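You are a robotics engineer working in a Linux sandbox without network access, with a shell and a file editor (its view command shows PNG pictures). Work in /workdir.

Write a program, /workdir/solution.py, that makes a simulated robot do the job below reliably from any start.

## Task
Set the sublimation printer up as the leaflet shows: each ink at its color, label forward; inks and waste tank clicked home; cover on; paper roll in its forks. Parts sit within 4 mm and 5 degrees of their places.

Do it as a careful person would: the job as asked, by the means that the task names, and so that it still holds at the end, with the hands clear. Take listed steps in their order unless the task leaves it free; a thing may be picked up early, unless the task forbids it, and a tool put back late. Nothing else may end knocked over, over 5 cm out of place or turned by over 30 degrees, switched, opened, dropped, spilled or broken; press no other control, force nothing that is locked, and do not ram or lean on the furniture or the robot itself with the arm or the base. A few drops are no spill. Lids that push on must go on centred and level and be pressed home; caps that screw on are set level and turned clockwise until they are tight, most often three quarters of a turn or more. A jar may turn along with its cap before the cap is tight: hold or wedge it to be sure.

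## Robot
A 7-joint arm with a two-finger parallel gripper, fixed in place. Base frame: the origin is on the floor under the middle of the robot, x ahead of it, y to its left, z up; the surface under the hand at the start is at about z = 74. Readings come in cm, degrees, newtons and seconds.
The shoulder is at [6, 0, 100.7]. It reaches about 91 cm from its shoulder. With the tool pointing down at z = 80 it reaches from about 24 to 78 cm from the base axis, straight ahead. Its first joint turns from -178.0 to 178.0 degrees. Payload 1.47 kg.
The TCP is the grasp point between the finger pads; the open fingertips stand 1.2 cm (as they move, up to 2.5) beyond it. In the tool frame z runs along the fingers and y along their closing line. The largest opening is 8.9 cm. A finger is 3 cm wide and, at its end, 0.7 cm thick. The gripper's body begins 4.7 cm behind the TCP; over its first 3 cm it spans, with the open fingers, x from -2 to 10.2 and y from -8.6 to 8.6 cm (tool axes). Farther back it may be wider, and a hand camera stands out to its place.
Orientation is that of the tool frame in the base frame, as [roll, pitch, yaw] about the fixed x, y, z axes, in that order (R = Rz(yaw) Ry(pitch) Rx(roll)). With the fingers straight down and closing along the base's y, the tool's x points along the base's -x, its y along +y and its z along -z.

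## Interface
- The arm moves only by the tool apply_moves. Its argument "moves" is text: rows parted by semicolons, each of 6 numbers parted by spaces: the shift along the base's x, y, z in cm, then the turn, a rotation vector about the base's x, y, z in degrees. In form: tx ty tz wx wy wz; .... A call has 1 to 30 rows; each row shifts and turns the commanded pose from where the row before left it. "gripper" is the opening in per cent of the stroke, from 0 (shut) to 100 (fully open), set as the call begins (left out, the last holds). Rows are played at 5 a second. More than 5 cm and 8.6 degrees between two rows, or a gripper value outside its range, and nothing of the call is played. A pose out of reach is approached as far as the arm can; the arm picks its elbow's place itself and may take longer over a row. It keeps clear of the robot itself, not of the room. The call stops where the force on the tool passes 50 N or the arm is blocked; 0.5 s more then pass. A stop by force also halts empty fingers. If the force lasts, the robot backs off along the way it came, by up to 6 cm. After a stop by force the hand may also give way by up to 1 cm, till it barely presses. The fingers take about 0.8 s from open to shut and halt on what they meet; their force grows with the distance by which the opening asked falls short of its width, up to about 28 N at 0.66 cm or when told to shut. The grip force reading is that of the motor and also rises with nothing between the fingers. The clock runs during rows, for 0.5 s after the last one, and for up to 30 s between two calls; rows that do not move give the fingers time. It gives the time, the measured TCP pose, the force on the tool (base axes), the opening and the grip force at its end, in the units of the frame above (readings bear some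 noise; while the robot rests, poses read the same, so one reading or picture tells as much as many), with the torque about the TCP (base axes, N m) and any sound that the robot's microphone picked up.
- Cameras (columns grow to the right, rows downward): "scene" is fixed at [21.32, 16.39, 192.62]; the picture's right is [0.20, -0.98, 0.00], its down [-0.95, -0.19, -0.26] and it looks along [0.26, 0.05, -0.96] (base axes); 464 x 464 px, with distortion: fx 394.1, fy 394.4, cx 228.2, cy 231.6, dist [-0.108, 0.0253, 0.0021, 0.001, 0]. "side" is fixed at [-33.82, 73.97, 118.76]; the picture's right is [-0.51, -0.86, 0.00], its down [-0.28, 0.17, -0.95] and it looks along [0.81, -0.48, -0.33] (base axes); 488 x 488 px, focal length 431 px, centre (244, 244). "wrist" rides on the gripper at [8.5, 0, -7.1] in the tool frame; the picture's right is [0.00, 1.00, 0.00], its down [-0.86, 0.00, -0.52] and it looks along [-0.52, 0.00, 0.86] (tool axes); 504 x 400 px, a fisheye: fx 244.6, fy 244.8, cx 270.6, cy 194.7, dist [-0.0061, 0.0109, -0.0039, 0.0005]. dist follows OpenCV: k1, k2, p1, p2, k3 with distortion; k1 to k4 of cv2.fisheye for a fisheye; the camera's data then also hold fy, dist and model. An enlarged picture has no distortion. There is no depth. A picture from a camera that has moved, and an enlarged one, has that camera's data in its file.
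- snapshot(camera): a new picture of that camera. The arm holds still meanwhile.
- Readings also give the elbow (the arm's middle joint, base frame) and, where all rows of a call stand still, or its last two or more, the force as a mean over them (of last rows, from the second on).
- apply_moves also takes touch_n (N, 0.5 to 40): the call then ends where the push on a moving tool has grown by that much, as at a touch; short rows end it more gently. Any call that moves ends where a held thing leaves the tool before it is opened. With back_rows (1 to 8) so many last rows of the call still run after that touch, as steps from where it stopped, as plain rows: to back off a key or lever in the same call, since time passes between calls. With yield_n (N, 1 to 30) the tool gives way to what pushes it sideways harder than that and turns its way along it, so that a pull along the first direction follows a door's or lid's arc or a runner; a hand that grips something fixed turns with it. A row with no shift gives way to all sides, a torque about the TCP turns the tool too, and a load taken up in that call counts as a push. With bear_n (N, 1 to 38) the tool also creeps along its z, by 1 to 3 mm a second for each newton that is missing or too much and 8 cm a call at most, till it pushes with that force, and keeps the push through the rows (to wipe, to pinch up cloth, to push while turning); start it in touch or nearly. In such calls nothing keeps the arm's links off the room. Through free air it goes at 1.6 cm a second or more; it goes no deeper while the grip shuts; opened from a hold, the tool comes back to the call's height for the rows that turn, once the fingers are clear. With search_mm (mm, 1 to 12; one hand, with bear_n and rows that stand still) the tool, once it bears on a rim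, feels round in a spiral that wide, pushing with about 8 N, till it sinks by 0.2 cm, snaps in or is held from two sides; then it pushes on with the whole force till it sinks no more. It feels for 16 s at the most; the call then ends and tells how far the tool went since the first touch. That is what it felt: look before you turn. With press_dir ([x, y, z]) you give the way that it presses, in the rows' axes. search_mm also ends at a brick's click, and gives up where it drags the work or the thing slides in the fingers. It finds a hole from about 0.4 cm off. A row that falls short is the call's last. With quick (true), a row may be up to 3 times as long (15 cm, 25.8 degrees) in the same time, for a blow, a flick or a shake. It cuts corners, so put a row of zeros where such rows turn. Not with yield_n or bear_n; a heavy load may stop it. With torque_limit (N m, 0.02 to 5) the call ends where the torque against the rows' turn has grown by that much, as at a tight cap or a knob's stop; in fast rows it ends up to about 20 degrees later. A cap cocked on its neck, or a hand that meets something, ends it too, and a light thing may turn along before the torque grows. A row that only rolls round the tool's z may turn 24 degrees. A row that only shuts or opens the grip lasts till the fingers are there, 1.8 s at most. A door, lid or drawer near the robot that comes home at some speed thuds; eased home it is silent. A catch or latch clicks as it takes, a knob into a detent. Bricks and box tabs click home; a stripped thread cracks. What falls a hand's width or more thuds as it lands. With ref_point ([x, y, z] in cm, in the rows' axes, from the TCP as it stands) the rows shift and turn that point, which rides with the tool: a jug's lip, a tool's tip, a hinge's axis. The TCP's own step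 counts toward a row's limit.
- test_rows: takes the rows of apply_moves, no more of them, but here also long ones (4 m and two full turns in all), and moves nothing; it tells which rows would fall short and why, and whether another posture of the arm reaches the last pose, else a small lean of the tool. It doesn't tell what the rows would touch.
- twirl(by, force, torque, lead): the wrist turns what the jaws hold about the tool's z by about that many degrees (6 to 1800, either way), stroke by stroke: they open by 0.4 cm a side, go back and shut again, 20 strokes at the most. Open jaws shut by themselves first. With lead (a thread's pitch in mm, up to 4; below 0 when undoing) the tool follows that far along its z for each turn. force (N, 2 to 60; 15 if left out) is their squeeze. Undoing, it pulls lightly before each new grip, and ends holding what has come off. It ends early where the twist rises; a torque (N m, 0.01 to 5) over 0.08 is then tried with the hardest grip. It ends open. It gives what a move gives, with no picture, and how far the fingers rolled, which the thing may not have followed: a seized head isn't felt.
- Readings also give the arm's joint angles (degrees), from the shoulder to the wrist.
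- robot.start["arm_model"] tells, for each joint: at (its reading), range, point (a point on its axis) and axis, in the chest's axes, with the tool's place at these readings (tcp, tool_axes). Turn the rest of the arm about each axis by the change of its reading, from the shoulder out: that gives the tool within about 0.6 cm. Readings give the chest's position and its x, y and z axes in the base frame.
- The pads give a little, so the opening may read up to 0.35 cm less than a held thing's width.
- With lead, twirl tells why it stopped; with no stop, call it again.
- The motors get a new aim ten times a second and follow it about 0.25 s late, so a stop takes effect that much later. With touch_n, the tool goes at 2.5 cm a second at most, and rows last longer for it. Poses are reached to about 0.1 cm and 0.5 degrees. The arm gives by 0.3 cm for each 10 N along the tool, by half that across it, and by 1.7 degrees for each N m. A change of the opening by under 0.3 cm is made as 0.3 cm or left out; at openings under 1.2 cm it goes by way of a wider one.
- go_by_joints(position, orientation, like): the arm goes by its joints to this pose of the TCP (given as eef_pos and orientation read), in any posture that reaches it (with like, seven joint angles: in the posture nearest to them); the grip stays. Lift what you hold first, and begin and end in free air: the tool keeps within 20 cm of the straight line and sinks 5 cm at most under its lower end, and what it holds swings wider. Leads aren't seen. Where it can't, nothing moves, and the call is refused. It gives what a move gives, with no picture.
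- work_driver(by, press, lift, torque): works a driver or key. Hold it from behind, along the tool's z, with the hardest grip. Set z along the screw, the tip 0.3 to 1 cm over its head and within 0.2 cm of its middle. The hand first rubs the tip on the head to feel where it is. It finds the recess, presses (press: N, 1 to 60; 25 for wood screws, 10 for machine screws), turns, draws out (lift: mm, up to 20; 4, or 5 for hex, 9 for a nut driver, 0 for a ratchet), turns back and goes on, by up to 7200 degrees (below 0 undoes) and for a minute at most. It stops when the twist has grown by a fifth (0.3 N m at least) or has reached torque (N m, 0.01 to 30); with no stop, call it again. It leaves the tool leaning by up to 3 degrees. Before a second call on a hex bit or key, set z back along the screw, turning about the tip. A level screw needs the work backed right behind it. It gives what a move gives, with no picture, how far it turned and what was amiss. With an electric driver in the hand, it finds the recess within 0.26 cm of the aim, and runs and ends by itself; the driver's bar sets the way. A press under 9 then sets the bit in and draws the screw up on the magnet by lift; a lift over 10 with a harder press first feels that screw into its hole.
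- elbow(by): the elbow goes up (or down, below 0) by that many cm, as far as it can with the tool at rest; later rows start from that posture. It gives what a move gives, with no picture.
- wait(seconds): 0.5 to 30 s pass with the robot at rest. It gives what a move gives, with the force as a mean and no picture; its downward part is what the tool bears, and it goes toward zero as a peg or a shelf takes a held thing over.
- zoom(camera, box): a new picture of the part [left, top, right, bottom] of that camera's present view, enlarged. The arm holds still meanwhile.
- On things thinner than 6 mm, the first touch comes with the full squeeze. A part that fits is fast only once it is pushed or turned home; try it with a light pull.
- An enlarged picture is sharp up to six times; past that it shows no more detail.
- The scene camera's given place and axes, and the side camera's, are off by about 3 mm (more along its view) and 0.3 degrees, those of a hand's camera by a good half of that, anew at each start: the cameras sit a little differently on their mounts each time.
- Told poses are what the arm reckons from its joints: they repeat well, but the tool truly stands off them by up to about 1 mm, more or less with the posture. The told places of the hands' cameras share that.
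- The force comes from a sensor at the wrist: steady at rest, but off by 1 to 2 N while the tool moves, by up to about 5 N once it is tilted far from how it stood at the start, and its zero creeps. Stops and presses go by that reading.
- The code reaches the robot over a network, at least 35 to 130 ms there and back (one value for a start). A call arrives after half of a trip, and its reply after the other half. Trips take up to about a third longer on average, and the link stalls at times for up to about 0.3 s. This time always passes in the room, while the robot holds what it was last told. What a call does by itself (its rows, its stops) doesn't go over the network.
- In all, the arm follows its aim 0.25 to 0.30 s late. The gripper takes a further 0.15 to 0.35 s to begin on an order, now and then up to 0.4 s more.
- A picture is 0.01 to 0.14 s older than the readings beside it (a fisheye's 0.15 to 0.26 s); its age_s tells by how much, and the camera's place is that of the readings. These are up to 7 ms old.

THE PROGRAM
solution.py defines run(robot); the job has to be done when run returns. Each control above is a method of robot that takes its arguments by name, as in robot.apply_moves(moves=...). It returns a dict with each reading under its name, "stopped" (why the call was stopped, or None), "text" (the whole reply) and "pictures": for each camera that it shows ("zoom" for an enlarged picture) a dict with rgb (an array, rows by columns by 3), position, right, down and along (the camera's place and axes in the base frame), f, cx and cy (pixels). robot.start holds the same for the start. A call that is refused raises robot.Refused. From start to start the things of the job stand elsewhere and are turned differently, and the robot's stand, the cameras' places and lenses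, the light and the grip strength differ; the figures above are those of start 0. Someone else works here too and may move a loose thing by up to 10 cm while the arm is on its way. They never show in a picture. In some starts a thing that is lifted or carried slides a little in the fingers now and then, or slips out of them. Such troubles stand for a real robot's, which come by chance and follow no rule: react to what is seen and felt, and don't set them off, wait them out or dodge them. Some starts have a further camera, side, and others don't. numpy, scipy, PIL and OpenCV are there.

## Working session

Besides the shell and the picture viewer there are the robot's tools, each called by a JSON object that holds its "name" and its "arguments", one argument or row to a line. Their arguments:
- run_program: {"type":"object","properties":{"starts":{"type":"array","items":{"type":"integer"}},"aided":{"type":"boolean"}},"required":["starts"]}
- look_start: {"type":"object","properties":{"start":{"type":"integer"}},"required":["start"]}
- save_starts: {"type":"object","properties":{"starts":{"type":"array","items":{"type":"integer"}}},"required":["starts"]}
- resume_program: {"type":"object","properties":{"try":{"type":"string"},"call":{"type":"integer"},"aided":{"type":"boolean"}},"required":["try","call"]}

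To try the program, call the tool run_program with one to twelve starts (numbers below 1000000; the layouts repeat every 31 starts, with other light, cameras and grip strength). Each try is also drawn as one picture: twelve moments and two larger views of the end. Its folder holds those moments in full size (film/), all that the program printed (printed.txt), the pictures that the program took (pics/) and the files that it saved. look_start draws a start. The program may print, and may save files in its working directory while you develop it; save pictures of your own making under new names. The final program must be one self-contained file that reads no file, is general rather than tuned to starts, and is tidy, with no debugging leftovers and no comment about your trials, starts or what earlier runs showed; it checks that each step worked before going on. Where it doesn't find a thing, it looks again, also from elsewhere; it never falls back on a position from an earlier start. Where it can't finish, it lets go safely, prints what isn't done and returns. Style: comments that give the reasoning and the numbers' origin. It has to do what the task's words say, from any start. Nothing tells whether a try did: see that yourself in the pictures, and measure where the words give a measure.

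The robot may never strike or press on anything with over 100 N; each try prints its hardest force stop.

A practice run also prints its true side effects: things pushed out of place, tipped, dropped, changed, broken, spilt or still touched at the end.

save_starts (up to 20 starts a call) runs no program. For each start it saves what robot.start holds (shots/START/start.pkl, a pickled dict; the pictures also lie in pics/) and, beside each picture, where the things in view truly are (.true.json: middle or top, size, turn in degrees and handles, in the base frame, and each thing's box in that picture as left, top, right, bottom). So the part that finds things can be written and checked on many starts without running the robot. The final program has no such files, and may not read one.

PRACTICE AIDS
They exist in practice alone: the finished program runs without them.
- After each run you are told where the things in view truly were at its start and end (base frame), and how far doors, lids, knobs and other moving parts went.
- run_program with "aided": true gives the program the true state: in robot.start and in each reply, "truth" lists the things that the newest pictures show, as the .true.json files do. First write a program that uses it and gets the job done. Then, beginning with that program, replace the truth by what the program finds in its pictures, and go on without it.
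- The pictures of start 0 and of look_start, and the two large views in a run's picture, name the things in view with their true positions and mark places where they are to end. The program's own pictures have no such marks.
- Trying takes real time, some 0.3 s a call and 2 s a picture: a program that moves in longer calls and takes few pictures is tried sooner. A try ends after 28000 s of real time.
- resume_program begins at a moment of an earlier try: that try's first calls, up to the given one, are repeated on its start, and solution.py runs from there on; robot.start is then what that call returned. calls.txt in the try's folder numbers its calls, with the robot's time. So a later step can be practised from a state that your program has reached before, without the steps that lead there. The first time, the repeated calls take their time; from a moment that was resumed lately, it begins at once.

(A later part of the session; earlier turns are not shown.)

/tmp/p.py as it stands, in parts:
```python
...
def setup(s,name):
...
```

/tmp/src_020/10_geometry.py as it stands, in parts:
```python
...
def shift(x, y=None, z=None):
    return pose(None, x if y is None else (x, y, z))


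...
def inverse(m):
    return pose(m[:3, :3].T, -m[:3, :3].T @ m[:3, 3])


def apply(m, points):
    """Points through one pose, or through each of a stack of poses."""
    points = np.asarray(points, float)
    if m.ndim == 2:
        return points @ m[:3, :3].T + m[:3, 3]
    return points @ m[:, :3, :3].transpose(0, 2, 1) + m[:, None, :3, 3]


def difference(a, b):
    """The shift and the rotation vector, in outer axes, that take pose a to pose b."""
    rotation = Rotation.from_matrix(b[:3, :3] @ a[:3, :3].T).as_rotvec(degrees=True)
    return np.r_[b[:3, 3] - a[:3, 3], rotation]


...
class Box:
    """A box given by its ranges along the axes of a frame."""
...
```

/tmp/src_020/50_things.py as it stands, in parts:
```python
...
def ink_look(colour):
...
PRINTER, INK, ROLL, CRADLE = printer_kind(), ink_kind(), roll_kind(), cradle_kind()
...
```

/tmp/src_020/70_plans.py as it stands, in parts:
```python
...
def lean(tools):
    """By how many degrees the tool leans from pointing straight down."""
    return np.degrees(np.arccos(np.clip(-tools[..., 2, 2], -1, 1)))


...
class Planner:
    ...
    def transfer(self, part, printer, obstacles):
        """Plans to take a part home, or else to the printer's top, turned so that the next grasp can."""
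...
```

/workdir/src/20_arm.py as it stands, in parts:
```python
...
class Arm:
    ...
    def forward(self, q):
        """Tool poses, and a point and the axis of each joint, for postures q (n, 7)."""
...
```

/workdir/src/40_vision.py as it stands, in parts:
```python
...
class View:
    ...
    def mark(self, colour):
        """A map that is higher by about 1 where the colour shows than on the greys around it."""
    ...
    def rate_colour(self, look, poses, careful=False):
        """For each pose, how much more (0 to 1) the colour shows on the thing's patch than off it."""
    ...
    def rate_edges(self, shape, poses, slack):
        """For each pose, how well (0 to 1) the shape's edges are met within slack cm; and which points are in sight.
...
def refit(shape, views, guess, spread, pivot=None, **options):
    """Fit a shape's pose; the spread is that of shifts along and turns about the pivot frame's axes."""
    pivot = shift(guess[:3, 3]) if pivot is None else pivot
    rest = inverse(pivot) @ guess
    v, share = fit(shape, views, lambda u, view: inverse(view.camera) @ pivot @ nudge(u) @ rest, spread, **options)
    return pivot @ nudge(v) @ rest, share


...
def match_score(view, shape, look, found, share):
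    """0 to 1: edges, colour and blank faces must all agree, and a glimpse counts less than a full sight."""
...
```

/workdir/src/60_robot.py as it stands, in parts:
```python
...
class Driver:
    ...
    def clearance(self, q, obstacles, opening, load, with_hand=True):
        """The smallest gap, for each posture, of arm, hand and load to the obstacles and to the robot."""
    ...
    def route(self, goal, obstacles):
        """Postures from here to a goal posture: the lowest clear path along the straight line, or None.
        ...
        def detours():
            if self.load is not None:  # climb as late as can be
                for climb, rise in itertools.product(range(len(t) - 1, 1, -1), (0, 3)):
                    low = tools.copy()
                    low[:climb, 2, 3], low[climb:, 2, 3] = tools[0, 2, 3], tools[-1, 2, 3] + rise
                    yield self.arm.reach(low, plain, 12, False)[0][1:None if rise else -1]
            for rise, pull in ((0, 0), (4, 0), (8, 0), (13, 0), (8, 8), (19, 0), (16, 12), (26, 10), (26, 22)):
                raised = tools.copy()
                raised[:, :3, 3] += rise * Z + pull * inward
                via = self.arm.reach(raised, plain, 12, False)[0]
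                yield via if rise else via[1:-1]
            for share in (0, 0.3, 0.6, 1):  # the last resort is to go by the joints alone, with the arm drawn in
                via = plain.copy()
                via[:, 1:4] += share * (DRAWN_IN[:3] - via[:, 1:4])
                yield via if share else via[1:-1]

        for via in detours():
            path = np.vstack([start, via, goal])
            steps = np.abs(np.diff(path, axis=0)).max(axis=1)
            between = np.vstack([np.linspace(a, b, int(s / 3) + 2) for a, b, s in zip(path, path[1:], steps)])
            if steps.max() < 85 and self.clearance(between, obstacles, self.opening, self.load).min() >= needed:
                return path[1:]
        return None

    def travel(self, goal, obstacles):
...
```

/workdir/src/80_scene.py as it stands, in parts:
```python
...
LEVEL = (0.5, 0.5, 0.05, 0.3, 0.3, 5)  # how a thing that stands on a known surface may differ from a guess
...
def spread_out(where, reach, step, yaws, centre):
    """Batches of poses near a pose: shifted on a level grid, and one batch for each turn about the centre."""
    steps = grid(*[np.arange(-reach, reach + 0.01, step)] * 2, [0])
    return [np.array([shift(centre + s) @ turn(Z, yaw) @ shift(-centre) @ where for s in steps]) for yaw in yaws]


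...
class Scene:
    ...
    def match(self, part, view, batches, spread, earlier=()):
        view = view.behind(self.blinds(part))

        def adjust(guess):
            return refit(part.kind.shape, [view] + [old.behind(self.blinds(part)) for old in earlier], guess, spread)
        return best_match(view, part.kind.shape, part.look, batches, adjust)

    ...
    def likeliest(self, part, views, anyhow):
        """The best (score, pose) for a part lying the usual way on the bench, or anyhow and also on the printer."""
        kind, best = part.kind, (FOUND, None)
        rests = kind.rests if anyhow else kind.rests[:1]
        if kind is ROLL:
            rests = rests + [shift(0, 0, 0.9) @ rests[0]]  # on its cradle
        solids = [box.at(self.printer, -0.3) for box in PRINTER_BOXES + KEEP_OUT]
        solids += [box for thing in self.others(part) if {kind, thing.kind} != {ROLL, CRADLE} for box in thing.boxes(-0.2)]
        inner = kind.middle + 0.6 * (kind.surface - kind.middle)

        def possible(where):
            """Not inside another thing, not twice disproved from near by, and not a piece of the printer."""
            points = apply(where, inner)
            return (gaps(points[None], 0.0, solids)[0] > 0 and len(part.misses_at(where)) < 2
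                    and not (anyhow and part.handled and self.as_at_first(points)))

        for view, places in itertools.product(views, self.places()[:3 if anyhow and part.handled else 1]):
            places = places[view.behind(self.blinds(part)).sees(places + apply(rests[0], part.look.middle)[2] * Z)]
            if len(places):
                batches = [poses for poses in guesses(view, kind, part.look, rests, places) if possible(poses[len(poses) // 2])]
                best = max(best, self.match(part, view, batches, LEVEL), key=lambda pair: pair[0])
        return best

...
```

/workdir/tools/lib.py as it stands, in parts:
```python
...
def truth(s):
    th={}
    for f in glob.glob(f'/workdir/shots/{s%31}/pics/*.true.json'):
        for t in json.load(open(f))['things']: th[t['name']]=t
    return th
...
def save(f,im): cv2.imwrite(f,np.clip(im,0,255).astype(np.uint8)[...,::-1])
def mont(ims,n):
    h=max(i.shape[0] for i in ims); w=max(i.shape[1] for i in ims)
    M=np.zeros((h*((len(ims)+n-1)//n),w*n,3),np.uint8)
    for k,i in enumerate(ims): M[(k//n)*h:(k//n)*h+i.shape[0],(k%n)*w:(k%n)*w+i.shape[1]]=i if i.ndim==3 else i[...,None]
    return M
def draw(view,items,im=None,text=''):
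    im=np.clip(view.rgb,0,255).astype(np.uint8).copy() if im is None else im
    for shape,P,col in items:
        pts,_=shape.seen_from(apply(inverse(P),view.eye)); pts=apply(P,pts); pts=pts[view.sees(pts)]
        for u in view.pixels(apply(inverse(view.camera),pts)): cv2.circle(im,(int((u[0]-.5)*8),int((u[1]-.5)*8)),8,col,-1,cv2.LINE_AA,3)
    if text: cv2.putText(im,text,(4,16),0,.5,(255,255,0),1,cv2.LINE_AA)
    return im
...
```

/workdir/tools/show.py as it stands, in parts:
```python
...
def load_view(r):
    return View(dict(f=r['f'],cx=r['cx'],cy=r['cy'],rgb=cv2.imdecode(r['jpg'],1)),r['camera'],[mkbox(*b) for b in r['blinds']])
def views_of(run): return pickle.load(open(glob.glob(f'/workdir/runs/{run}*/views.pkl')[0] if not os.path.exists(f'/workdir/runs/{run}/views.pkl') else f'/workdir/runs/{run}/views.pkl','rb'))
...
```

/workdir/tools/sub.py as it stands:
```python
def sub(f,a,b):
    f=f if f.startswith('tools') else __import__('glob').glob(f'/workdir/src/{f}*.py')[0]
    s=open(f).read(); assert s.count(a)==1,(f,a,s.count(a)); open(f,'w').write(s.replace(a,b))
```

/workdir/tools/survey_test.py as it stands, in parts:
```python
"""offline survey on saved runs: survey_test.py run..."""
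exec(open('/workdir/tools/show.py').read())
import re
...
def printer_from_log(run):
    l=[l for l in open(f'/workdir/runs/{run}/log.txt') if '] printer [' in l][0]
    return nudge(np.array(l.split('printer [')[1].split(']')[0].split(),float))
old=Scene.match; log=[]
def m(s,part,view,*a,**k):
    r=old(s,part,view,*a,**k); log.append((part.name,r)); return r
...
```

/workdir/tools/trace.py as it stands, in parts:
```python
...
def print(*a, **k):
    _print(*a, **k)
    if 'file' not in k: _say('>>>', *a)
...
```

View /tmp/a.png

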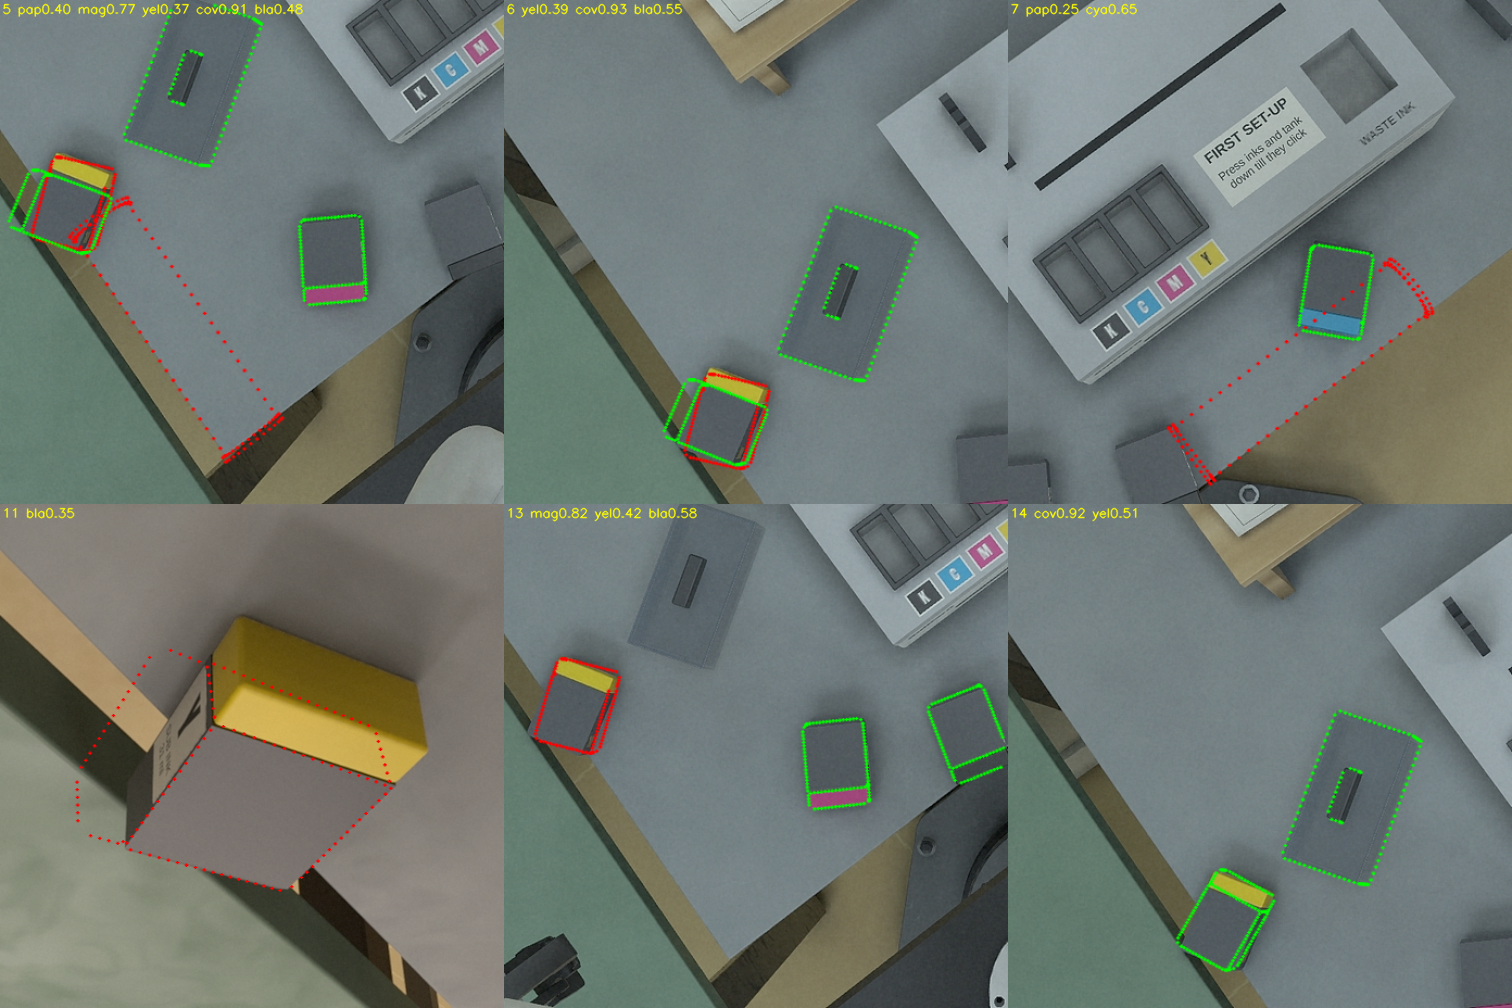

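```bash
cd /workdir && python - <<'E'
exec(open('tools/lib.py').read())
t=truth(29); print({k:(v['centre'],v['yaw']) for k,v in t.items() if 'ink' in k})
import glob
fs=sorted(glob.glob('runs/024_start60/pics/*.png'))[:9]; print(fs)
ims=[cv2.resize(cv2.imread(f)[...,::-1],(500,500)) for f in fs]
save('/tmp/a.png',mont(ims,3))
E
```

```text
{'ink bay cover': ([51.7, 4.7, 76.9], -56.0), 'waste ink tank': ([41.7, -54.0, 76.9], -175.0), 'black ink cartridge': ([27.6, -6.3, 75.1], -10.0), 'cyan ink cartridge': ([31.0, -26.8, 75.1], -48.0), 'magenta ink cartridge': ([32.4, 4.1, 75.1], -31.0), 'yellow ink cartridge': ([49.8, 19.3, 75.1], 79.0)}
['runs/024_start60/pics/000_scene.png', 'runs/024_start60/pics/000_side.png', 'runs/024_start60/pics/000_wrist.png', 'runs/024_start60/pics/007_zoom.png', 'runs/024_start60/pics/020_zoom.png', 'runs/024_start60/pics/030_zoom.png', 'runs/024_start60/pics/035_zoom.png', 'runs/024_start60/pics/037_zoom.png', 'runs/024_start60/pics/038_zoom.png']
```

View /tmp/a.png

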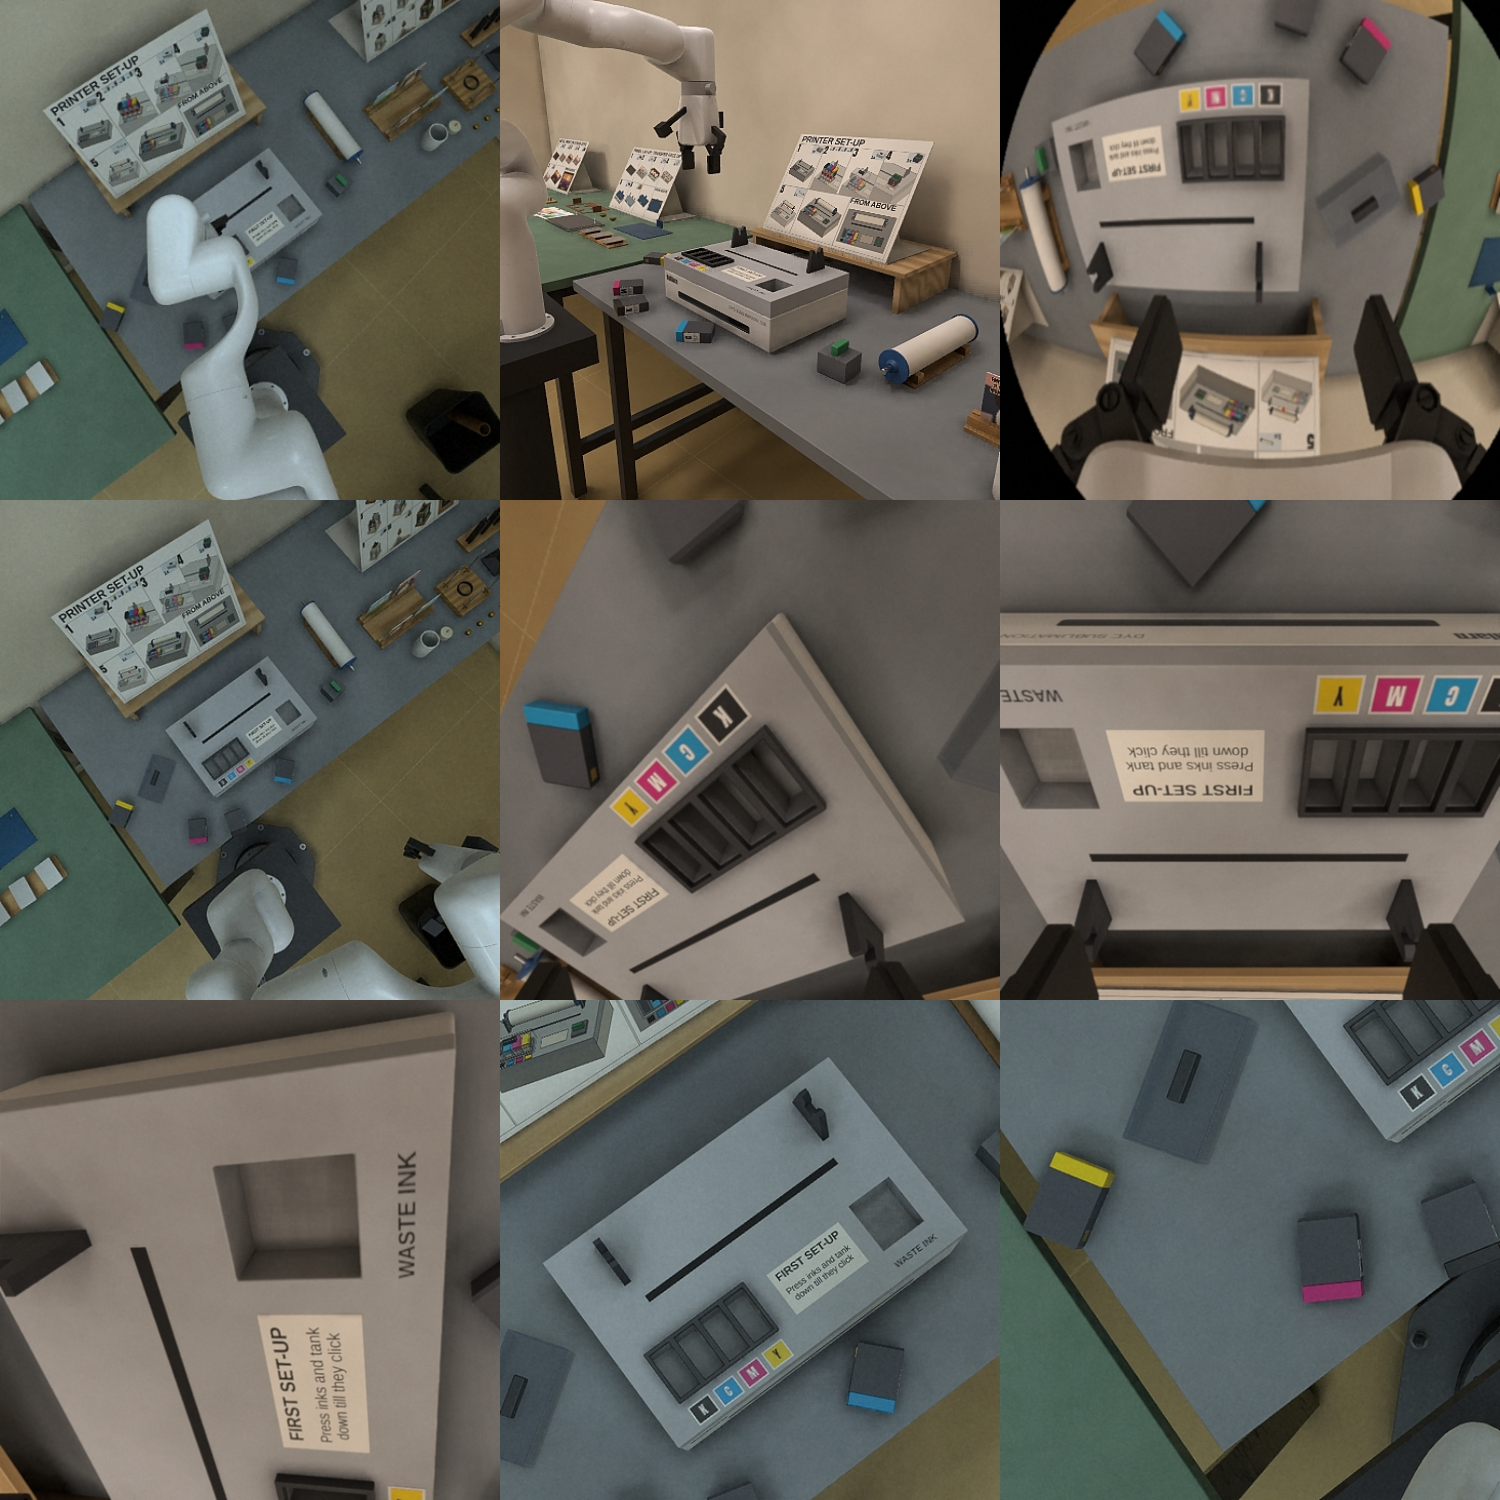

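```bash
cd /workdir && grep "yellow ink" runs/024_start60/log.txt | sed -n 6,16p | cut -c1-150; cat > /tmp/y.py <<'E'
exec(open('/workdir/tools/survey_test.py').read().split('for run in sys.argv')[0])
run='024_start60'; V=views_of(run); P=printer_from_log(run)
near=[(n,m) for n,r in enumerate(V) for m in r['marks'] if m[1]=='yellow ink' and r['camera'][2,3]<150 and m[2]>.8][0]
T=near[1][3]; print(near[0],(inverse(P)@T)[:3].round(2))
look=ink_look('yellow'); ims=[]
for n in (5,6,13,14):
    v=load_view(V[n])
    F,share=refit(INK.shape,[v],T,LEVEL)
    print(n,'share',share,'edges',v.rate_edges(INK.shape,F[None],0.08)[0],'col',v.rate_colour(look,F[None],True),'score',match_score(v,INK.shape,look,F,share),difference(T,F))
    ims.append(draw(v,[(INK.shape,T,(0,255,0))])); ims.append(v.mark('yellow')*255)
save('/tmp/a.png',mont(ims,4))
E
python /tmp/y.py
```

```text
[78]   match yellow ink v14 level 0.51 [-46.53   0.09   1.1    0.91   0.42  -0.  ]
[78]   survey yellow ink [-46.53   0.09   1.1    0.91   0.42  -0.  ]
[450] ADVANCE yellow ink
[455]   match yellow ink v40 level 0.96 [-46.29  -0.29   1.12   0.85   0.53  -0.  ]
[455]   match yellow ink v40 loose 0.94 [-46.31  -0.27   1.17   0.85   0.52  -0.01]
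[455] TAKE yellow ink
[455] PLAN yellow ink 13 cost 2.9 w 5.0 lean 45/45 drop 1.9 home [  -4.   27.    9.  108.   37.   72. -137.] [-50.  16.   3. 100.  29.  98.  39.]
[466]   match yellow ink v41 level 0.83 [-46.22  -0.34   1.04   0.85   0.53  -0.  ]
[466]   match yellow ink v41 loose 0.83 [-46.21  -0.36   1.     0.85   0.53  -0.  ]
[499] ADVANCE yellow ink
[504]   match yellow ink v43 loose 0.97 [-4.92 -5.    9.87  1.    0.4  -0.66]
40 [[  0.     0.53   0.85 -46.29]
 [ -0.    -0.85   0.53  -0.3 ]
 [  1.    -0.    -0.     1.12]]
5 share 0.8691588785046729 edges [0.85] col [0.97] score 0.861773868425875 [-0.15  0.02  0.    0.    0.02 -0.01]
6 share 0.897196261682243 edges [0.89] col [0.97] score 0.8924500641378046 [-0.16  0.04  0.    0.01  0.02  0.02]
13 share 0.9626168224299065 edges [0.86] col [0.97] score 0.9127542605827378 [-0.16  0.03  0.    0.02  0.02 -0.  ]
14 share 0.9439252336448598 edges [0.89] col [0.97] score 0.9164559281656588 [-0.16  0.03  0.    0.02  0.02  0.1 ]
```

```bash
cd /workdir && cat > /tmp/r.py <<'E'
exec(open('/tmp/p.py').read().split("if __name__")[0])
d,pl,P,p,obs,parts=setup(30,'yellow ink')
air=obs+[Box((-46, 52), (-24, 23), (0, 4.5), P)]
plans=pl.transfer(p,P,obs)
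print(len(plans),[ (round(a.cost,1),round(lean(a.start))) for a in plans[:12]])
for plan in plans[:3]:
    q0=plan.hover; d.reading=dict(d.reading); d.reading['joint angles']=q0; d.reading['width']=5.0
    t=d.arm.forward(q0)[0][0]; d.reading['eef_pos']=t[:3,3]; d.reading['orientation']=Rotation.from_matrix(t[:3,:3]).as_euler('xyz',degrees=True)
    d.load=apply(inverse(plan.grasp),INK.surface)
    print('start',q0,'goal',plan.above,'clear',d.clearance(np.array([q0,plan.above]),air,5.0,d.load), 'self only',d.clearance(np.array([q0,plan.above]),[],5.0,d.load), 'noload', d.clearance(np.array([q0,plan.above]),[],5.0,None))
    old=d.clearance
    def c(q,*a,**k):
        r=old(q,*a,**k)
        if len(q)>2: print('    min %.1f at %d/%d'%(r.min(),r.argmin(),len(r)),q[r.argmin()],'self %.1f'%old(q,[],5.0,d.load).min())
        return r
    d.clearance=c; print(d.route(plan.above,air)); d.clearance=old; d.load=None
E
python /tmp/r.py
```

```text
204 [(np.float64(10.6), 15), (np.float64(10.6), 15), (np.float64(10.6), 15), (np.float64(10.6), 15), (np.float64(10.7), 15), (np.float64(10.7), 30), (np.float64(10.7), 15), (np.float64(10.7), 30), (np.float64(10.8), 30), (np.float64(10.8), 30), (np.float64(10.9), 15), (np.float64(10.9), 15)]
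start [  30.2  -34.1  -44.5  160.8  -22.9   62.7 -155.1] goal [ -15.2    8.8    4.6  117.4   16.6   57.7 -110. ] clear [2.5 2.5] self only [ 6.7 18.7] noload [ 6.7 25.8]
    min -4.3 at 15/27 [   5.3   -1.2  -13.   139.8    4.1   47.6 -126.5] self 6.7
    min -4.3 at 15/31 [   5.3   -1.2  -13.   139.8    4.1   47.6 -126.5] self 6.7
    min -4.3 at 15/27 [   5.3   -1.2  -13.   139.8    4.1   47.6 -126.5] self 6.7
    min -4.3 at 15/31 [   5.3   -1.2  -13.   139.8    4.1   47.6 -126.5] self 6.7
    min -3.7 at 10/27 [  15.3   -9.9  -23.4  148.1   -3.3   49.5 -134.9] self 6.7
    min -3.7 at 10/31 [  15.3   -9.9  -23.4  148.1   -3.3   49.5 -134.9] self 6.7
    min -2.0 at 7/27 [  22.2  -20.   -31.9  152.7  -11.    55.6 -141.9] self 6.7
    min -1.9 at 7/31 [  22.5  -20.5  -32.2  152.6  -11.3   56.3 -142.2] self 6.7
    min -1.9 at 6/25 [  21.5  -20.2  -30.8  152.3  -10.7   56.3 -141.2] self 6.7
    min 1.5 at 9/35 [  24.1  -30.1  -32.9  152.   -14.6   66.8 -144.8] self 6.7
    min 2.5 at 0/39 [  30.2  -34.1  -44.5  160.8  -22.9   62.7 -155.1] self 6.7
[[  29.3  -43.4  -36.8  152.7  -19.3   80.1 -153.2]
 [  22.7  -31.2  -29.   146.2  -12.5   73.4 -141.7]
 [  14.3  -20.9  -20.5  138.5   -5.7   69.6 -131.8]
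 [   4.9  -12.   -12.2  129.7    1.    68.2 -123.1]
 [  -5.    -3.8   -4.1  119.9    7.9   68.5 -115.1]
 [ -15.5    4.2    4.3  109.7   15.3   69.8 -107. ]
 [ -15.2    8.8    4.6  117.4   16.6   57.7 -110. ]]
start [  30.2  -34.1  -44.5  160.8  -22.9   62.7 -155.1] goal [ -7.3   3.8  -2.6 125.3  19.5  47.2 -82.7] clear [2.5 2.5] self only [ 6.7 18.2] noload [ 6.7 27.2]
    min -4.2 at 18/32 [   9.8   -4.1  -18.6  143.8    6.8   42.2 -112.7] self 6.7
    min -4.2 at 18/36 [   9.8   -4.1  -18.6  143.8    6.8   42.2 -112.7] self 6.7
    min -4.2 at 18/32 [   9.8   -4.1  -18.6  143.8    6.8   42.2 -112.7] self 6.7
    min -4.2 at 18/36 [   9.8   -4.1  -18.6  143.8    6.8   42.2 -112.7] self 6.7
    min -3.8 at 12/32 [  18.   -12.3  -27.7  150.3   -2.4   46.6 -126.1] self 6.7
    min -3.8 at 12/36 [  18.   -12.3  -27.7  150.3   -2.4   46.6 -126.1] self 6.7
    min -1.8 at 8/32 [  23.6  -21.8  -34.8  154.2  -11.3   54.2 -137.1] self 6.7
    min -1.7 at 8/36 [  23.8  -22.2  -34.9  154.   -11.5   54.8 -137.4] self 6.7
    min -1.9 at 8/31 [  23.1  -22.5  -33.9  153.8  -11.1   55.2 -136.4] self 6.7
    min 1.5 at 10/41 [  24.5  -31.1  -34.1  152.4  -14.4   65.9 -140.6] self 6.7
    min 2.5 at 44/45 [ -7.3   3.8  -2.6 125.3  19.5  47.2 -82.7] self 6.7
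[[  29.3  -43.4  -36.8  152.7  -19.3   80.1 -153.2]
 [  23.5  -32.9  -30.7  147.   -12.5   72.6 -136.9]
 [  16.4  -23.8  -23.9  140.7   -5.5   67.1 -121.7]
 [   8.8  -15.8  -16.9  133.8    1.5   63.2 -107. ]
 [   0.9   -8.6  -10.1  126.2    8.8   60.8  -92.8]
 [  -7.3   -1.6   -3.2  118.1   16.3   59.5  -78.4]
 [  -7.3    3.8   -2.6  125.3   19.5   47.2  -82.7]]
start [  30.2  -34.1  -44.5  160.8  -22.9   62.7 -155.1] goal [-13.8   3.8   4.1 125.4  18.9  47.1 -82.3] clear [2.5 2.5] self only [ 6.7 18.2] noload [ 6.7 27.2]
    min -4.3 at 18/32 [   5.9   -4.2  -14.2  144.1    5.8   41.8 -111.4] self 6.7
    min -4.3 at 18/35 [   5.9   -4.2  -14.2  144.1    5.8   41.8 -111.4] self 6.7
    min -4.3 at 18/32 [   5.9   -4.2  -14.2  144.1    5.8   41.8 -111.4] self 6.7
    min -4.3 at 18/35 [   5.9   -4.2  -14.2  144.1    5.8   41.8 -111.4] self 6.7
    min -3.8 at 12/32 [  15.4  -12.3  -24.6  150.7   -2.9   46.1 -125.1] self 6.7
    min -3.8 at 12/35 [  15.4  -12.3  -24.6  150.7   -2.9   46.1 -125.1] self 6.7
    min -1.8 at 8/32 [  22.2  -21.8  -33.   154.5  -11.4   53.8 -136.7] self 6.7
    min -1.9 at 8/35 [  22.2  -22.2  -32.8  154.   -11.4   54.8 -136.6] self 6.7
    min -1.9 at 13/32 [  14.7  -15.9  -23.6  149.    -4.1   51.2 -123.8] self 6.7
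    min 1.6 at 10/41 [  23.6  -31.   -33.   152.7  -14.4   65.7 -140.4] self 6.7
    min 2.5 at 0/45 [  30.2  -34.1  -44.5  160.8  -22.9   62.7 -155.1] self 6.7
[[  29.3  -43.4  -36.8  152.7  -19.3   80.1 -153.2]
 [  22.4  -32.8  -29.4  147.3  -12.5   72.3 -136.7]
 [  14.1  -23.7  -21.2  141.1   -5.5   66.7 -121.4]
 [   5.1  -15.7  -12.9  134.     1.6   63.  -106.9]
 [  -4.3   -8.5   -4.8  126.2    8.9   60.8  -92.8]
 [ -14.1   -1.6    3.5  118.    16.5   59.5  -78.5]
 [ -13.8    3.8    4.1  125.4   18.9   47.1  -82.3]]
```

View /tmp/a.png

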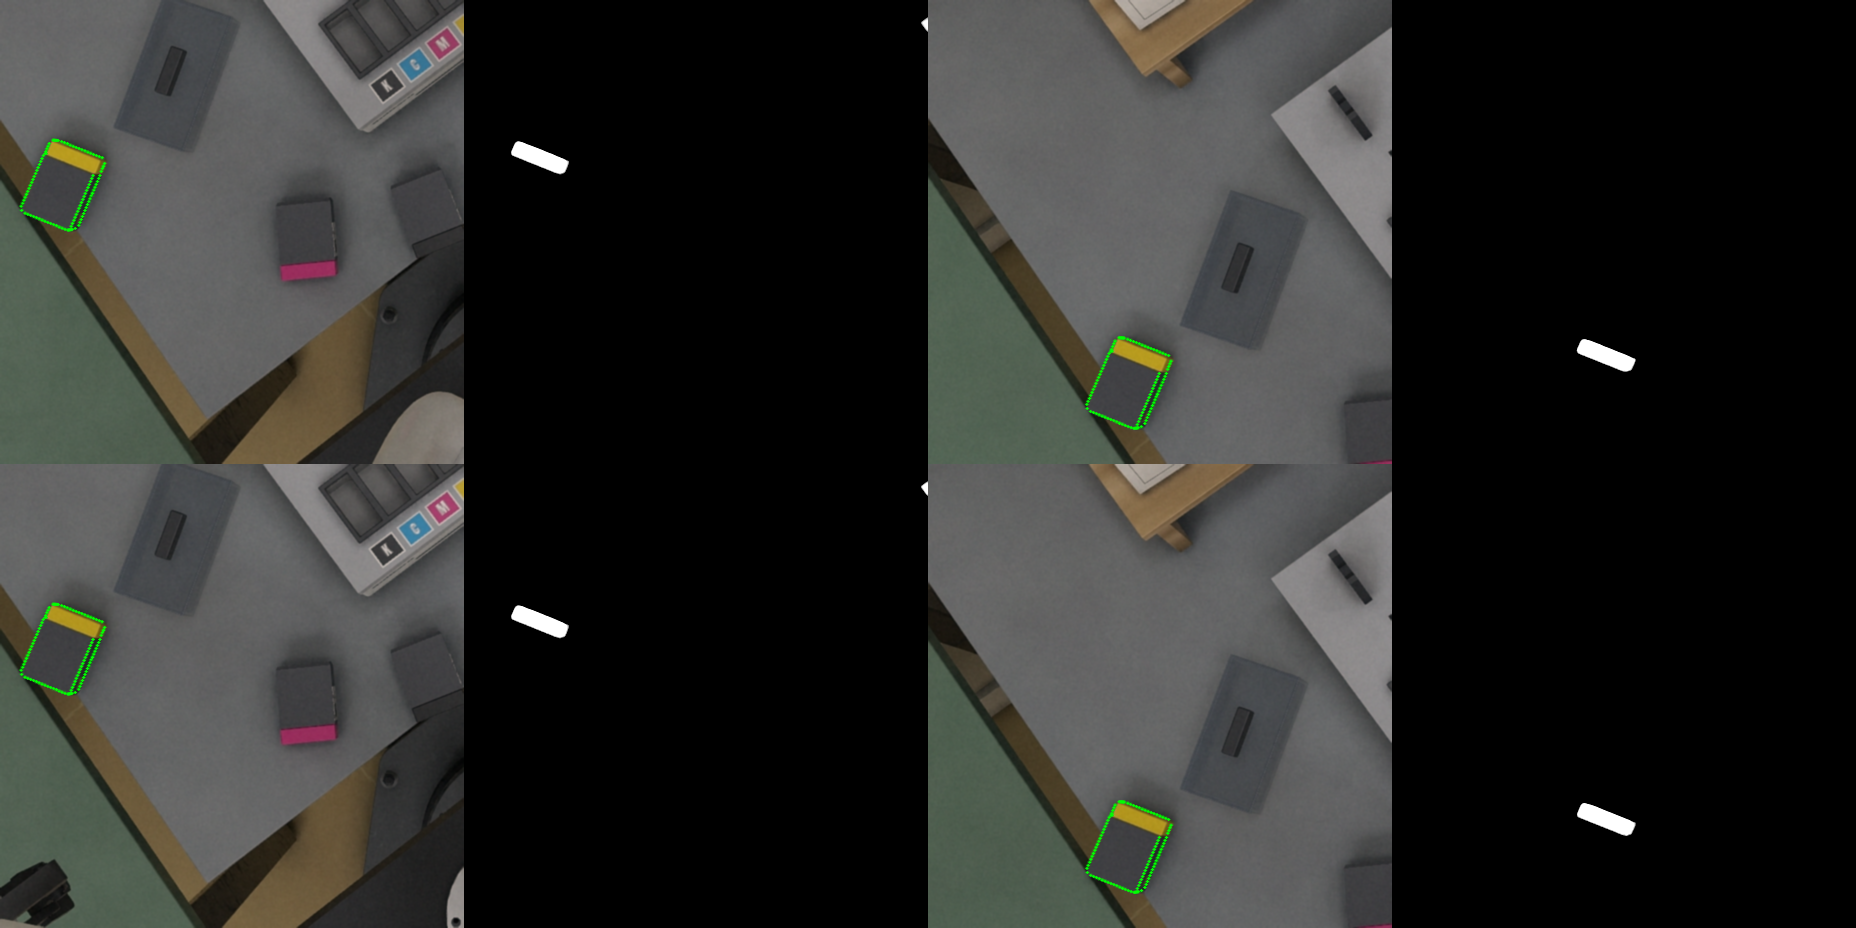

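```bash
cd /workdir && grep -E "yellow ink" runs/024_start61/log.txt | sed -n 1,14p | cut -c1-150; cat > /tmp/r.py <<'E'
exec(open('/tmp/p.py').read().split("if __name__")[0])
exec(open('/workdir/tools/survey_test.py').read().split('old=Scene')[0].replace("exec(open('/workdir/tools/show.py').read())",""))
d,pl,P,p,obs,parts=setup(30,'yellow ink')
air=obs+[Box((-46, 52), (-24, 23), (0, 4.5), P)]
for q0,goal in (([-39.,-20,36,155,0,69,156],[1.,-2,-1,131,-28,69,134]),([-13.,-28,8,162,-3,59,158],[-4.,-6,-1,135,-16,59,125])):
    q0=np.array(q0); goal=np.array(goal)
    d.reading=dict(d.reading); d.reading['joint angles']=q0; d.reading['width']=5.0
    t=d.arm.forward(q0)[0][0]; d.reading['eef_pos']=t[:3,3]; d.reading['orientation']=Rotation.from_matrix(t[:3,:3]).as_euler('xyz',degrees=True)
    print((inverse(P)@t)[:3], (inverse(P)@d.arm.forward(goal)[0][0])[:3],sep='\n')
    d.load=apply(inverse(t)@shift(0,0,t[2,3]-76.2)@p.pose,INK.surface)
    old=d.clearance
    print('clear',old(np.array([q0,goal]),air,5.0,d.load), 'self only',old(np.array([q0,goal]),[],5.0,d.load), 'noload', old(np.array([q0,goal]),air,5.0,None))
    def c(q,*a,**k):
        r=old(q,*a,**k)
        if len(q)>2: print('    min %.1f at %d/%d'%(r.min(),r.argmin(),len(r)),q[r.argmin()],'self %.1f'%old(q,[],5.0,d.load).min())
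        return r
    d.clearance=c; print(d.route(goal,air)); d.clearance=old; d.load=None
E
python /tmp/r.py
```

```text
[18] printer [ 48.31  -4.    73.99  -0.02  -0.02 -89.98] mount [ 0.1  -0.26 -0.08  0.21  0.04  0.14] ['black ink', 'cyan ink', 'magenta ink', 'yellow 
[22]   match yellow ink v7 level 0.88 [  1.29 -23.68   1.1   -0.29   0.96   0.  ]
[22]   survey yellow ink [  1.29 -23.68   1.1   -0.29   0.96   0.  ]
[327] ADVANCE yellow ink
[335]   match yellow ink v26 level 0.85 [  1.41 -23.57   1.12  -0.29   0.96   0.  ]
[335]   match yellow ink v26 loose 0.85 [  1.36 -23.6    1.07  -0.28   0.96   0.01]
[335] TAKE yellow ink
[335] PLAN yellow ink 189 cost 10.2 w 5.0 lean 30/30 drop 0.0 [ 6.53 -6.25 11.8  -0.87  0.5   0.  ] [-40. -20.  37. 156.   0.  68. 156.] [  1.  -2.  -
[361]   match yellow ink v27 level 0.88 [  1.26 -23.68   1.01  -0.29   0.96  -0.  ]
[361]   match yellow ink v27 loose 0.89 [  1.25 -23.68   0.98  -0.29   0.96   0.  ]
[375] >>> yellow ink: the arm finds no way there
[390]   match yellow ink v31 level 0.89 [  1.25 -23.7    1.01  -0.29   0.96  -0.  ]
[390]   match yellow ink v31 loose 0.89 [  1.28 -23.73   1.13  -0.29   0.96   0.01]
[390]   survey yellow ink [  1.26 -23.68   1.01  -0.29   0.96  -0.  ]
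[[  0.25  -0.96   0.14   0.95]
 [ -0.83  -0.28  -0.48 -22.1 ]
 [  0.5    0.    -0.87  10.65]]
[[ 0.75 -0.49  0.44  5.53]
 [-0.43 -0.87 -0.24 -5.48]
 [ 0.5  -0.01 -0.87 16.64]]
clear [3.39 3.15] self only [ 4.31 12.94] noload [3.39 3.15]
    min -2.8 at 11/18 [-13.16  -2.9   10.91 141.64 -21.37  61.76 144.12] self 4.3
    min -2.8 at 11/21 [-13.16  -2.9   10.91 141.64 -21.37  61.76 144.12] self 4.3
    min -1.0 at 7/18 [-23.84 -10.51  21.05 146.49 -12.75  65.81 147.94] self 4.3
    min -0.5 at 7/21 [-23.82 -11.02  21.05 145.94 -12.57  66.79 147.55] self 4.3
    min -0.0 at 5/18 [-26.24 -13.57  23.18 147.42 -10.09  68.05 148.26] self 4.3
    min 1.3 at 3/25 [-38.01 -26.02  33.91 151.88   1.33  77.32 152.63] self 1.3
    min -0.7 at 6/30 [-38.08 -30.37  32.36 147.83   1.56  85.06 149.89] self -0.7
    min -2.2 at 9/36 [-38.83 -33.68  30.74 141.64   0.94  93.92 147.1 ] self -2.2
    min -7.4 at 11/36 [-31.12 -50.76  28.72 159.67   5.99  93.39 145.46] self -7.4
    min -2.5 at 12/41 [-38.95 -34.67  28.36 132.78  -0.83 103.61 145.  ] self -2.5
    min -8.1 at 15/43 [-29.08 -61.41  22.15 151.74   1.4  111.95 141.55] self -8.1
    min -7.4 at 18/51 [-32.95 -51.92  20.01 131.64  -3.47 121.99 138.74] self -7.4
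    min -6.9 at 18/59 [-26.54 -60.99  18.96 141.49  -4.95 122.99 142.01] self -6.9
    min 0.2 at 5/18 [-25.67 -14.    23.67 147.    -9.33  69.   148.67] self 4.3
    min 1.1 at 2/29 [-39.  -20.4  32.4 150.    0.   69.  156. ] self 4.1
    min 1.3 at 2/37 [-39.   -20.44  32.07 149.55   0.    69.   156.  ] self 3.8
    min 1.6 at 2/46 [-39.   -20.47  31.76 149.12   0.    69.   156.  ] self 3.3
None
[[  0.29  -0.95   0.08   0.26]
 [ -0.92  -0.3   -0.24 -19.9 ]
 [  0.25  -0.01  -0.97  11.06]]
[[ 0.83 -0.51  0.22  4.04]
 [-0.49 -0.86 -0.14 -4.69]
 [ 0.26  0.   -0.96 15.85]]
clear [3.06 2.53] self only [ 3.06 12.12] noload [3.06 2.53]
    min -2.2 at 9/16 [ -7.56  -8.96   1.74 146.52 -13.08  52.17 137.27] self 3.1
    min -2.2 at 9/19 [ -7.56  -8.96   1.74 146.52 -13.08  52.17 137.27] self 3.1
    min -0.9 at 6/16 [ -9.85 -17.15   4.21 152.14  -8.86  55.99 144.96] self 3.1
    min -0.5 at 6/19 [ -9.82 -17.67   4.22 151.56  -8.73  57.08 144.74] self 3.1
    min -0.2 at 6/15 [ -9.56 -18.21   3.97 150.99  -8.78  58.09 144.02] self 3.1
    min 1.9 at 3/23 [-12.7  -33.16   7.46 158.14  -2.56  67.95 156.84] self 1.9
    min 1.5 at 6/28 [-12.69 -36.49   7.08 153.37  -2.44  76.   155.9 ] self 1.5
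    min 1.2 at 9/34 [-12.83 -38.56   6.67 146.36  -2.56  85.03 154.95] self 1.2
    min 0.5 at 11/36 [-10.2  -58.35   6.83 163.93  -0.71  87.34 155.36] self 0.5
    min 1.2 at 12/41 [-12.99 -38.65   6.24 136.63  -2.93  94.79 154.05] self 1.2
    min -2.1 at 16/44 [ -9.81 -66.83   5.8  153.5   -1.44 106.23 154.14] self -2.1
    min 0.4 at 19/53 [-11.37 -54.96   5.18 132.55  -2.92 115.18 152.7 ] self 0.4
    min -2.2 at 21/62 [ -9.19 -67.88   5.55 140.08  -2.43 120.77 154.13] self -2.2
    min 0.2 at 6/15 [ -9.25 -18.83   4.25 150.75  -8.42  59.   144.25] self 3.1
    min 1.7 at 2/27 [-13.  -27.6   7.2 156.3  -3.   59.  158. ] self 3.1
    min 1.7 at 2/36 [-13.  -27.6   7.2 156.3  -3.   59.  158. ] self 3.1
    min 1.7 at 2/48 [-13.  -27.6   7.2 156.3  -3.   59.  158. ] self 3.1
None
```

```bash
cd /workdir && cat > /tmp/e.py <<'E'
exec(open('tools/sub.py').read())
sub('60','''        for via in detours():
            path = np.vstack([start, via, goal])
            steps = np.abs(np.diff(path, axis=0)).max(axis=1)
            between = np.vstack([np.linspace(a, b, int(s / 3) + 2) for a, b, s in zip(path, path[1:], steps)])
            if steps.max() < 85 and self.clearance(between, obstacles, self.opening, self.load).min() >= needed:
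                return path[1:]
        return None
''','''        best, widest = None, 0.5 * abs(needed)  # if none has all the room that is wanted, half of it will do
        for via in detours():
            path = np.vstack([start, via, goal])
            steps = np.abs(np.diff(path, axis=0)).max(axis=1)
            between = np.vstack([np.linspace(a, b, int(s / 3) + 2) for a, b, s in zip(path, path[1:], steps)])
            room = self.clearance(between, obstacles, self.opening, self.load).min() if steps.max() < 85 else -99
            if room >= needed:
                return path[1:]
            if room > widest:
                best, widest = path[1:], room
        return best
''')
sub('60','''(8, 0), (13, 0), (8, 8), (19, 0),''','''(8, 0), (13, 0), (8, 8), (13, -4), (19, 0),''')
sub('80','''                best = max(best, self.match(part, view, batches, LEVEL), key=lambda pair: pair[0])
''','''                score, found = match = self.match(part, view, batches, LEVEL)
                if 0.25 < score < 0.8:  # the colour may have led to the right place but not to the right yaw
                    batches = spread_out(found, 0.75, 0.25, (-14, -7, 7, 14), apply(found, part.look.middle))
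                    best = max(best, self.match(part, view, batches, LEVEL), key=lambda pair: pair[0])
                best = max(best, match, key=lambda pair: pair[0])
''')
E
python /tmp/e.py && python /tmp/r.py | grep -v min | tail -22; python tools/survey_test.py 024_start60 024_start61 024_start58 024_start59 024_start37 024_start38 023_start12 023_start14 020_start17 020_start19
```

```text
 [  0.5    0.    -0.87  10.65]]
[[ 0.75 -0.49  0.44  5.53]
 [-0.43 -0.87 -0.24 -5.48]
 [ 0.5  -0.01 -0.87 16.64]]
clear [3.39 3.15] self only [ 4.31 12.94] noload [3.39 3.15]
[[-40.88 -24.41  32.63 135.19  -1.5   91.98 150.18]
 [-27.34 -15.77  22.05 126.83  -9.74  89.85 142.04]
 [-13.18  -8.44  10.84 118.06 -17.81  88.94 133.43]
 [  0.99  -1.8   -0.78 109.48 -25.94  88.13 124.34]
 [  1.    -2.    -1.   131.   -28.    69.   134.  ]]
[[  0.29  -0.95   0.08   0.26]
 [ -0.92  -0.3   -0.24 -19.9 ]
 [  0.25  -0.01  -0.97  11.06]]
[[ 0.83 -0.51  0.22  4.04]
 [-0.49 -0.86 -0.14 -4.69]
 [ 0.26  0.   -0.96 15.85]]
clear [3.06 2.53] self only [ 3.06 12.12] noload [3.06 2.53]
[[-13.63 -29.67   6.96 140.55  -3.28  81.97 155.38]
 [-10.43 -21.16   4.3  131.71  -6.79  80.52 143.29]
 [ -7.16 -13.15   1.75 122.35 -10.27  80.02 131.33]
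 [ -3.86  -5.31  -0.77 112.42 -13.79  80.25 119.35]
 [ -4.    -6.    -1.   135.   -16.    59.   125.  ]]
60  was 0.77/0.00 pap 0.86/0.40 cya 0.65/0.00 mag 0.80/0.00 yel 0.90/0.00F cov 0.93/0.08 bla 0.00/0.19 | ghost [(np.float64(0.56), [4.0, -13.0, 4.0]), (np.float64(0.49), [4.0, -13.0, 4.0])] 40s
61  was 0.82/0.00 pap 0.87/0.25 cya 0.96/0.00 mag 0.94/0.00 yel 0.88/0.00F cov 0.82/0.35 bla 0.91/0.36 | ghost [(np.float64(0.66), [19.0, 3.0, 2.0]), (np.float64(0.66), [19.0, -5.0, 3.0])] 36s
58  was 0.91/0.00 pap 0.86/0.35 cya 0.88/0.00 mag 0.78/0.00 yel 0.85/0.00 cov 0.88/0.15 bla 0.88/0.51 | ghost [(np.float64(0.7), [-19.0, -3.0, 4.0]), (np.float64(0.69), [-19.0, -3.0, 3.0])] 35s
59  was 0.77/0.00 pap 0.86/0.33 cya 0.81/0.00 mag 0.90/0.00 yel 0.79/0.00 cov 0.84/0.14 bla 0.85/0.18 | ghost [(np.float64(0.55), [18.0, -19.0, 4.0]), (np.float64(0.52), [-46.0, 25.0, 2.0])] 39s
37  was 0.80/0.00 pap 0.89/0.44 cya 0.91/0.00 mag 0.81/0.00 yel 0.89/0.00 cov 0.93/0.08 bla 0.81/0.07 | ghost [(np.float64(0.67), [-46.0, 17.0, 3.0]), (np.float64(0.66), [-46.0, 17.0, 3.0])] 35s
38  was 0.74/0.00 pap 0.89/0.36 cya 0.81/0.00 mag 0.95/0.00 yel 0.85/0.00 cov 0.88/0.29 bla 0.87/0.17 | ghost [(np.float64(0.49), [19.0, -2.0, 3.0]), (np.float64(0.48), [19.0, -2.0, 3.0])] 37s
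12  was 0.80/0.00 pap 0.86/0.36 cya 0.75/0.16 mag 0.84/0.03 yel 0.85/0.00 cov 0.83/0.26 bla 0.83/0.37 | ghost [(np.float64(0.54), [-26.0, -9.0, 4.0]), (np.float64(0.53), [-27.0, -9.0, 3.0])] 37s
14  was 0.76/0.00 pap 0.84/0.30 cya 0.87/0.00 mag 0.94/0.00 yel 0.85/0.00 cov 0.90/0.09 bla 0.87/0.44 | ghost [(np.float64(0.68), [19.0, 2.0, 2.0]), (np.float64(0.66), [19.0, 5.0, 2.0])] 35s
17  was 0.82/0.00 pap 0.86/0.38 cya 0.83/0.00 mag 0.86/0.00 yel 0.78/0.00 cov 0.81/0.15 bla 0.86/0.33 | ghost [(np.float64(0.48), [9.0, -11.0, 3.0]), (np.float64(0.47), [-14.0, -14.0, 2.0])] 37s
19  was 0.83/0.00 pap 0.88/0.30 cya 0.88/0.20 mag 0.89/0.00 yel 0.90/0.00 cov 0.96/0.25 bla 0.71/0.20 | ghost [(np.float64(0.55), [19.0, -2.0, 3.0]), (np.float64(0.53), [20.0, 1.0, 2.0])] 35s
```

{"name": "look_start", "arguments": {
  "start": 5
}}

```text
time: 0.0
eef_pos: [40.61, 4.65, 103.26]
orientation: [180.0, 0.0, 180.0]
wrist_force: [0.0, 0.0, 0.0]
ft_torque: [0.0, 0.0, 0.0]
width: 8.88
grasp_force: 0.0
joint angles: [80.1, -49.1, -50.6, 127.8, -35.8, 88.7, -137.5]
elbow: [6.6, -20.4, 122.39]
chest position: [-0.0, -0.02, 100.7]
chest axes: [[1.0, 0.0002, 0.0], [-0.0002, 1.0, 0.0], [0.0, 0.0, 1.0]]
pictures: runs/025_start5/pics/000_scene.png, runs/025_start5/pics/000_wrist.png, runs/025_start5/pics/000_side.png
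```

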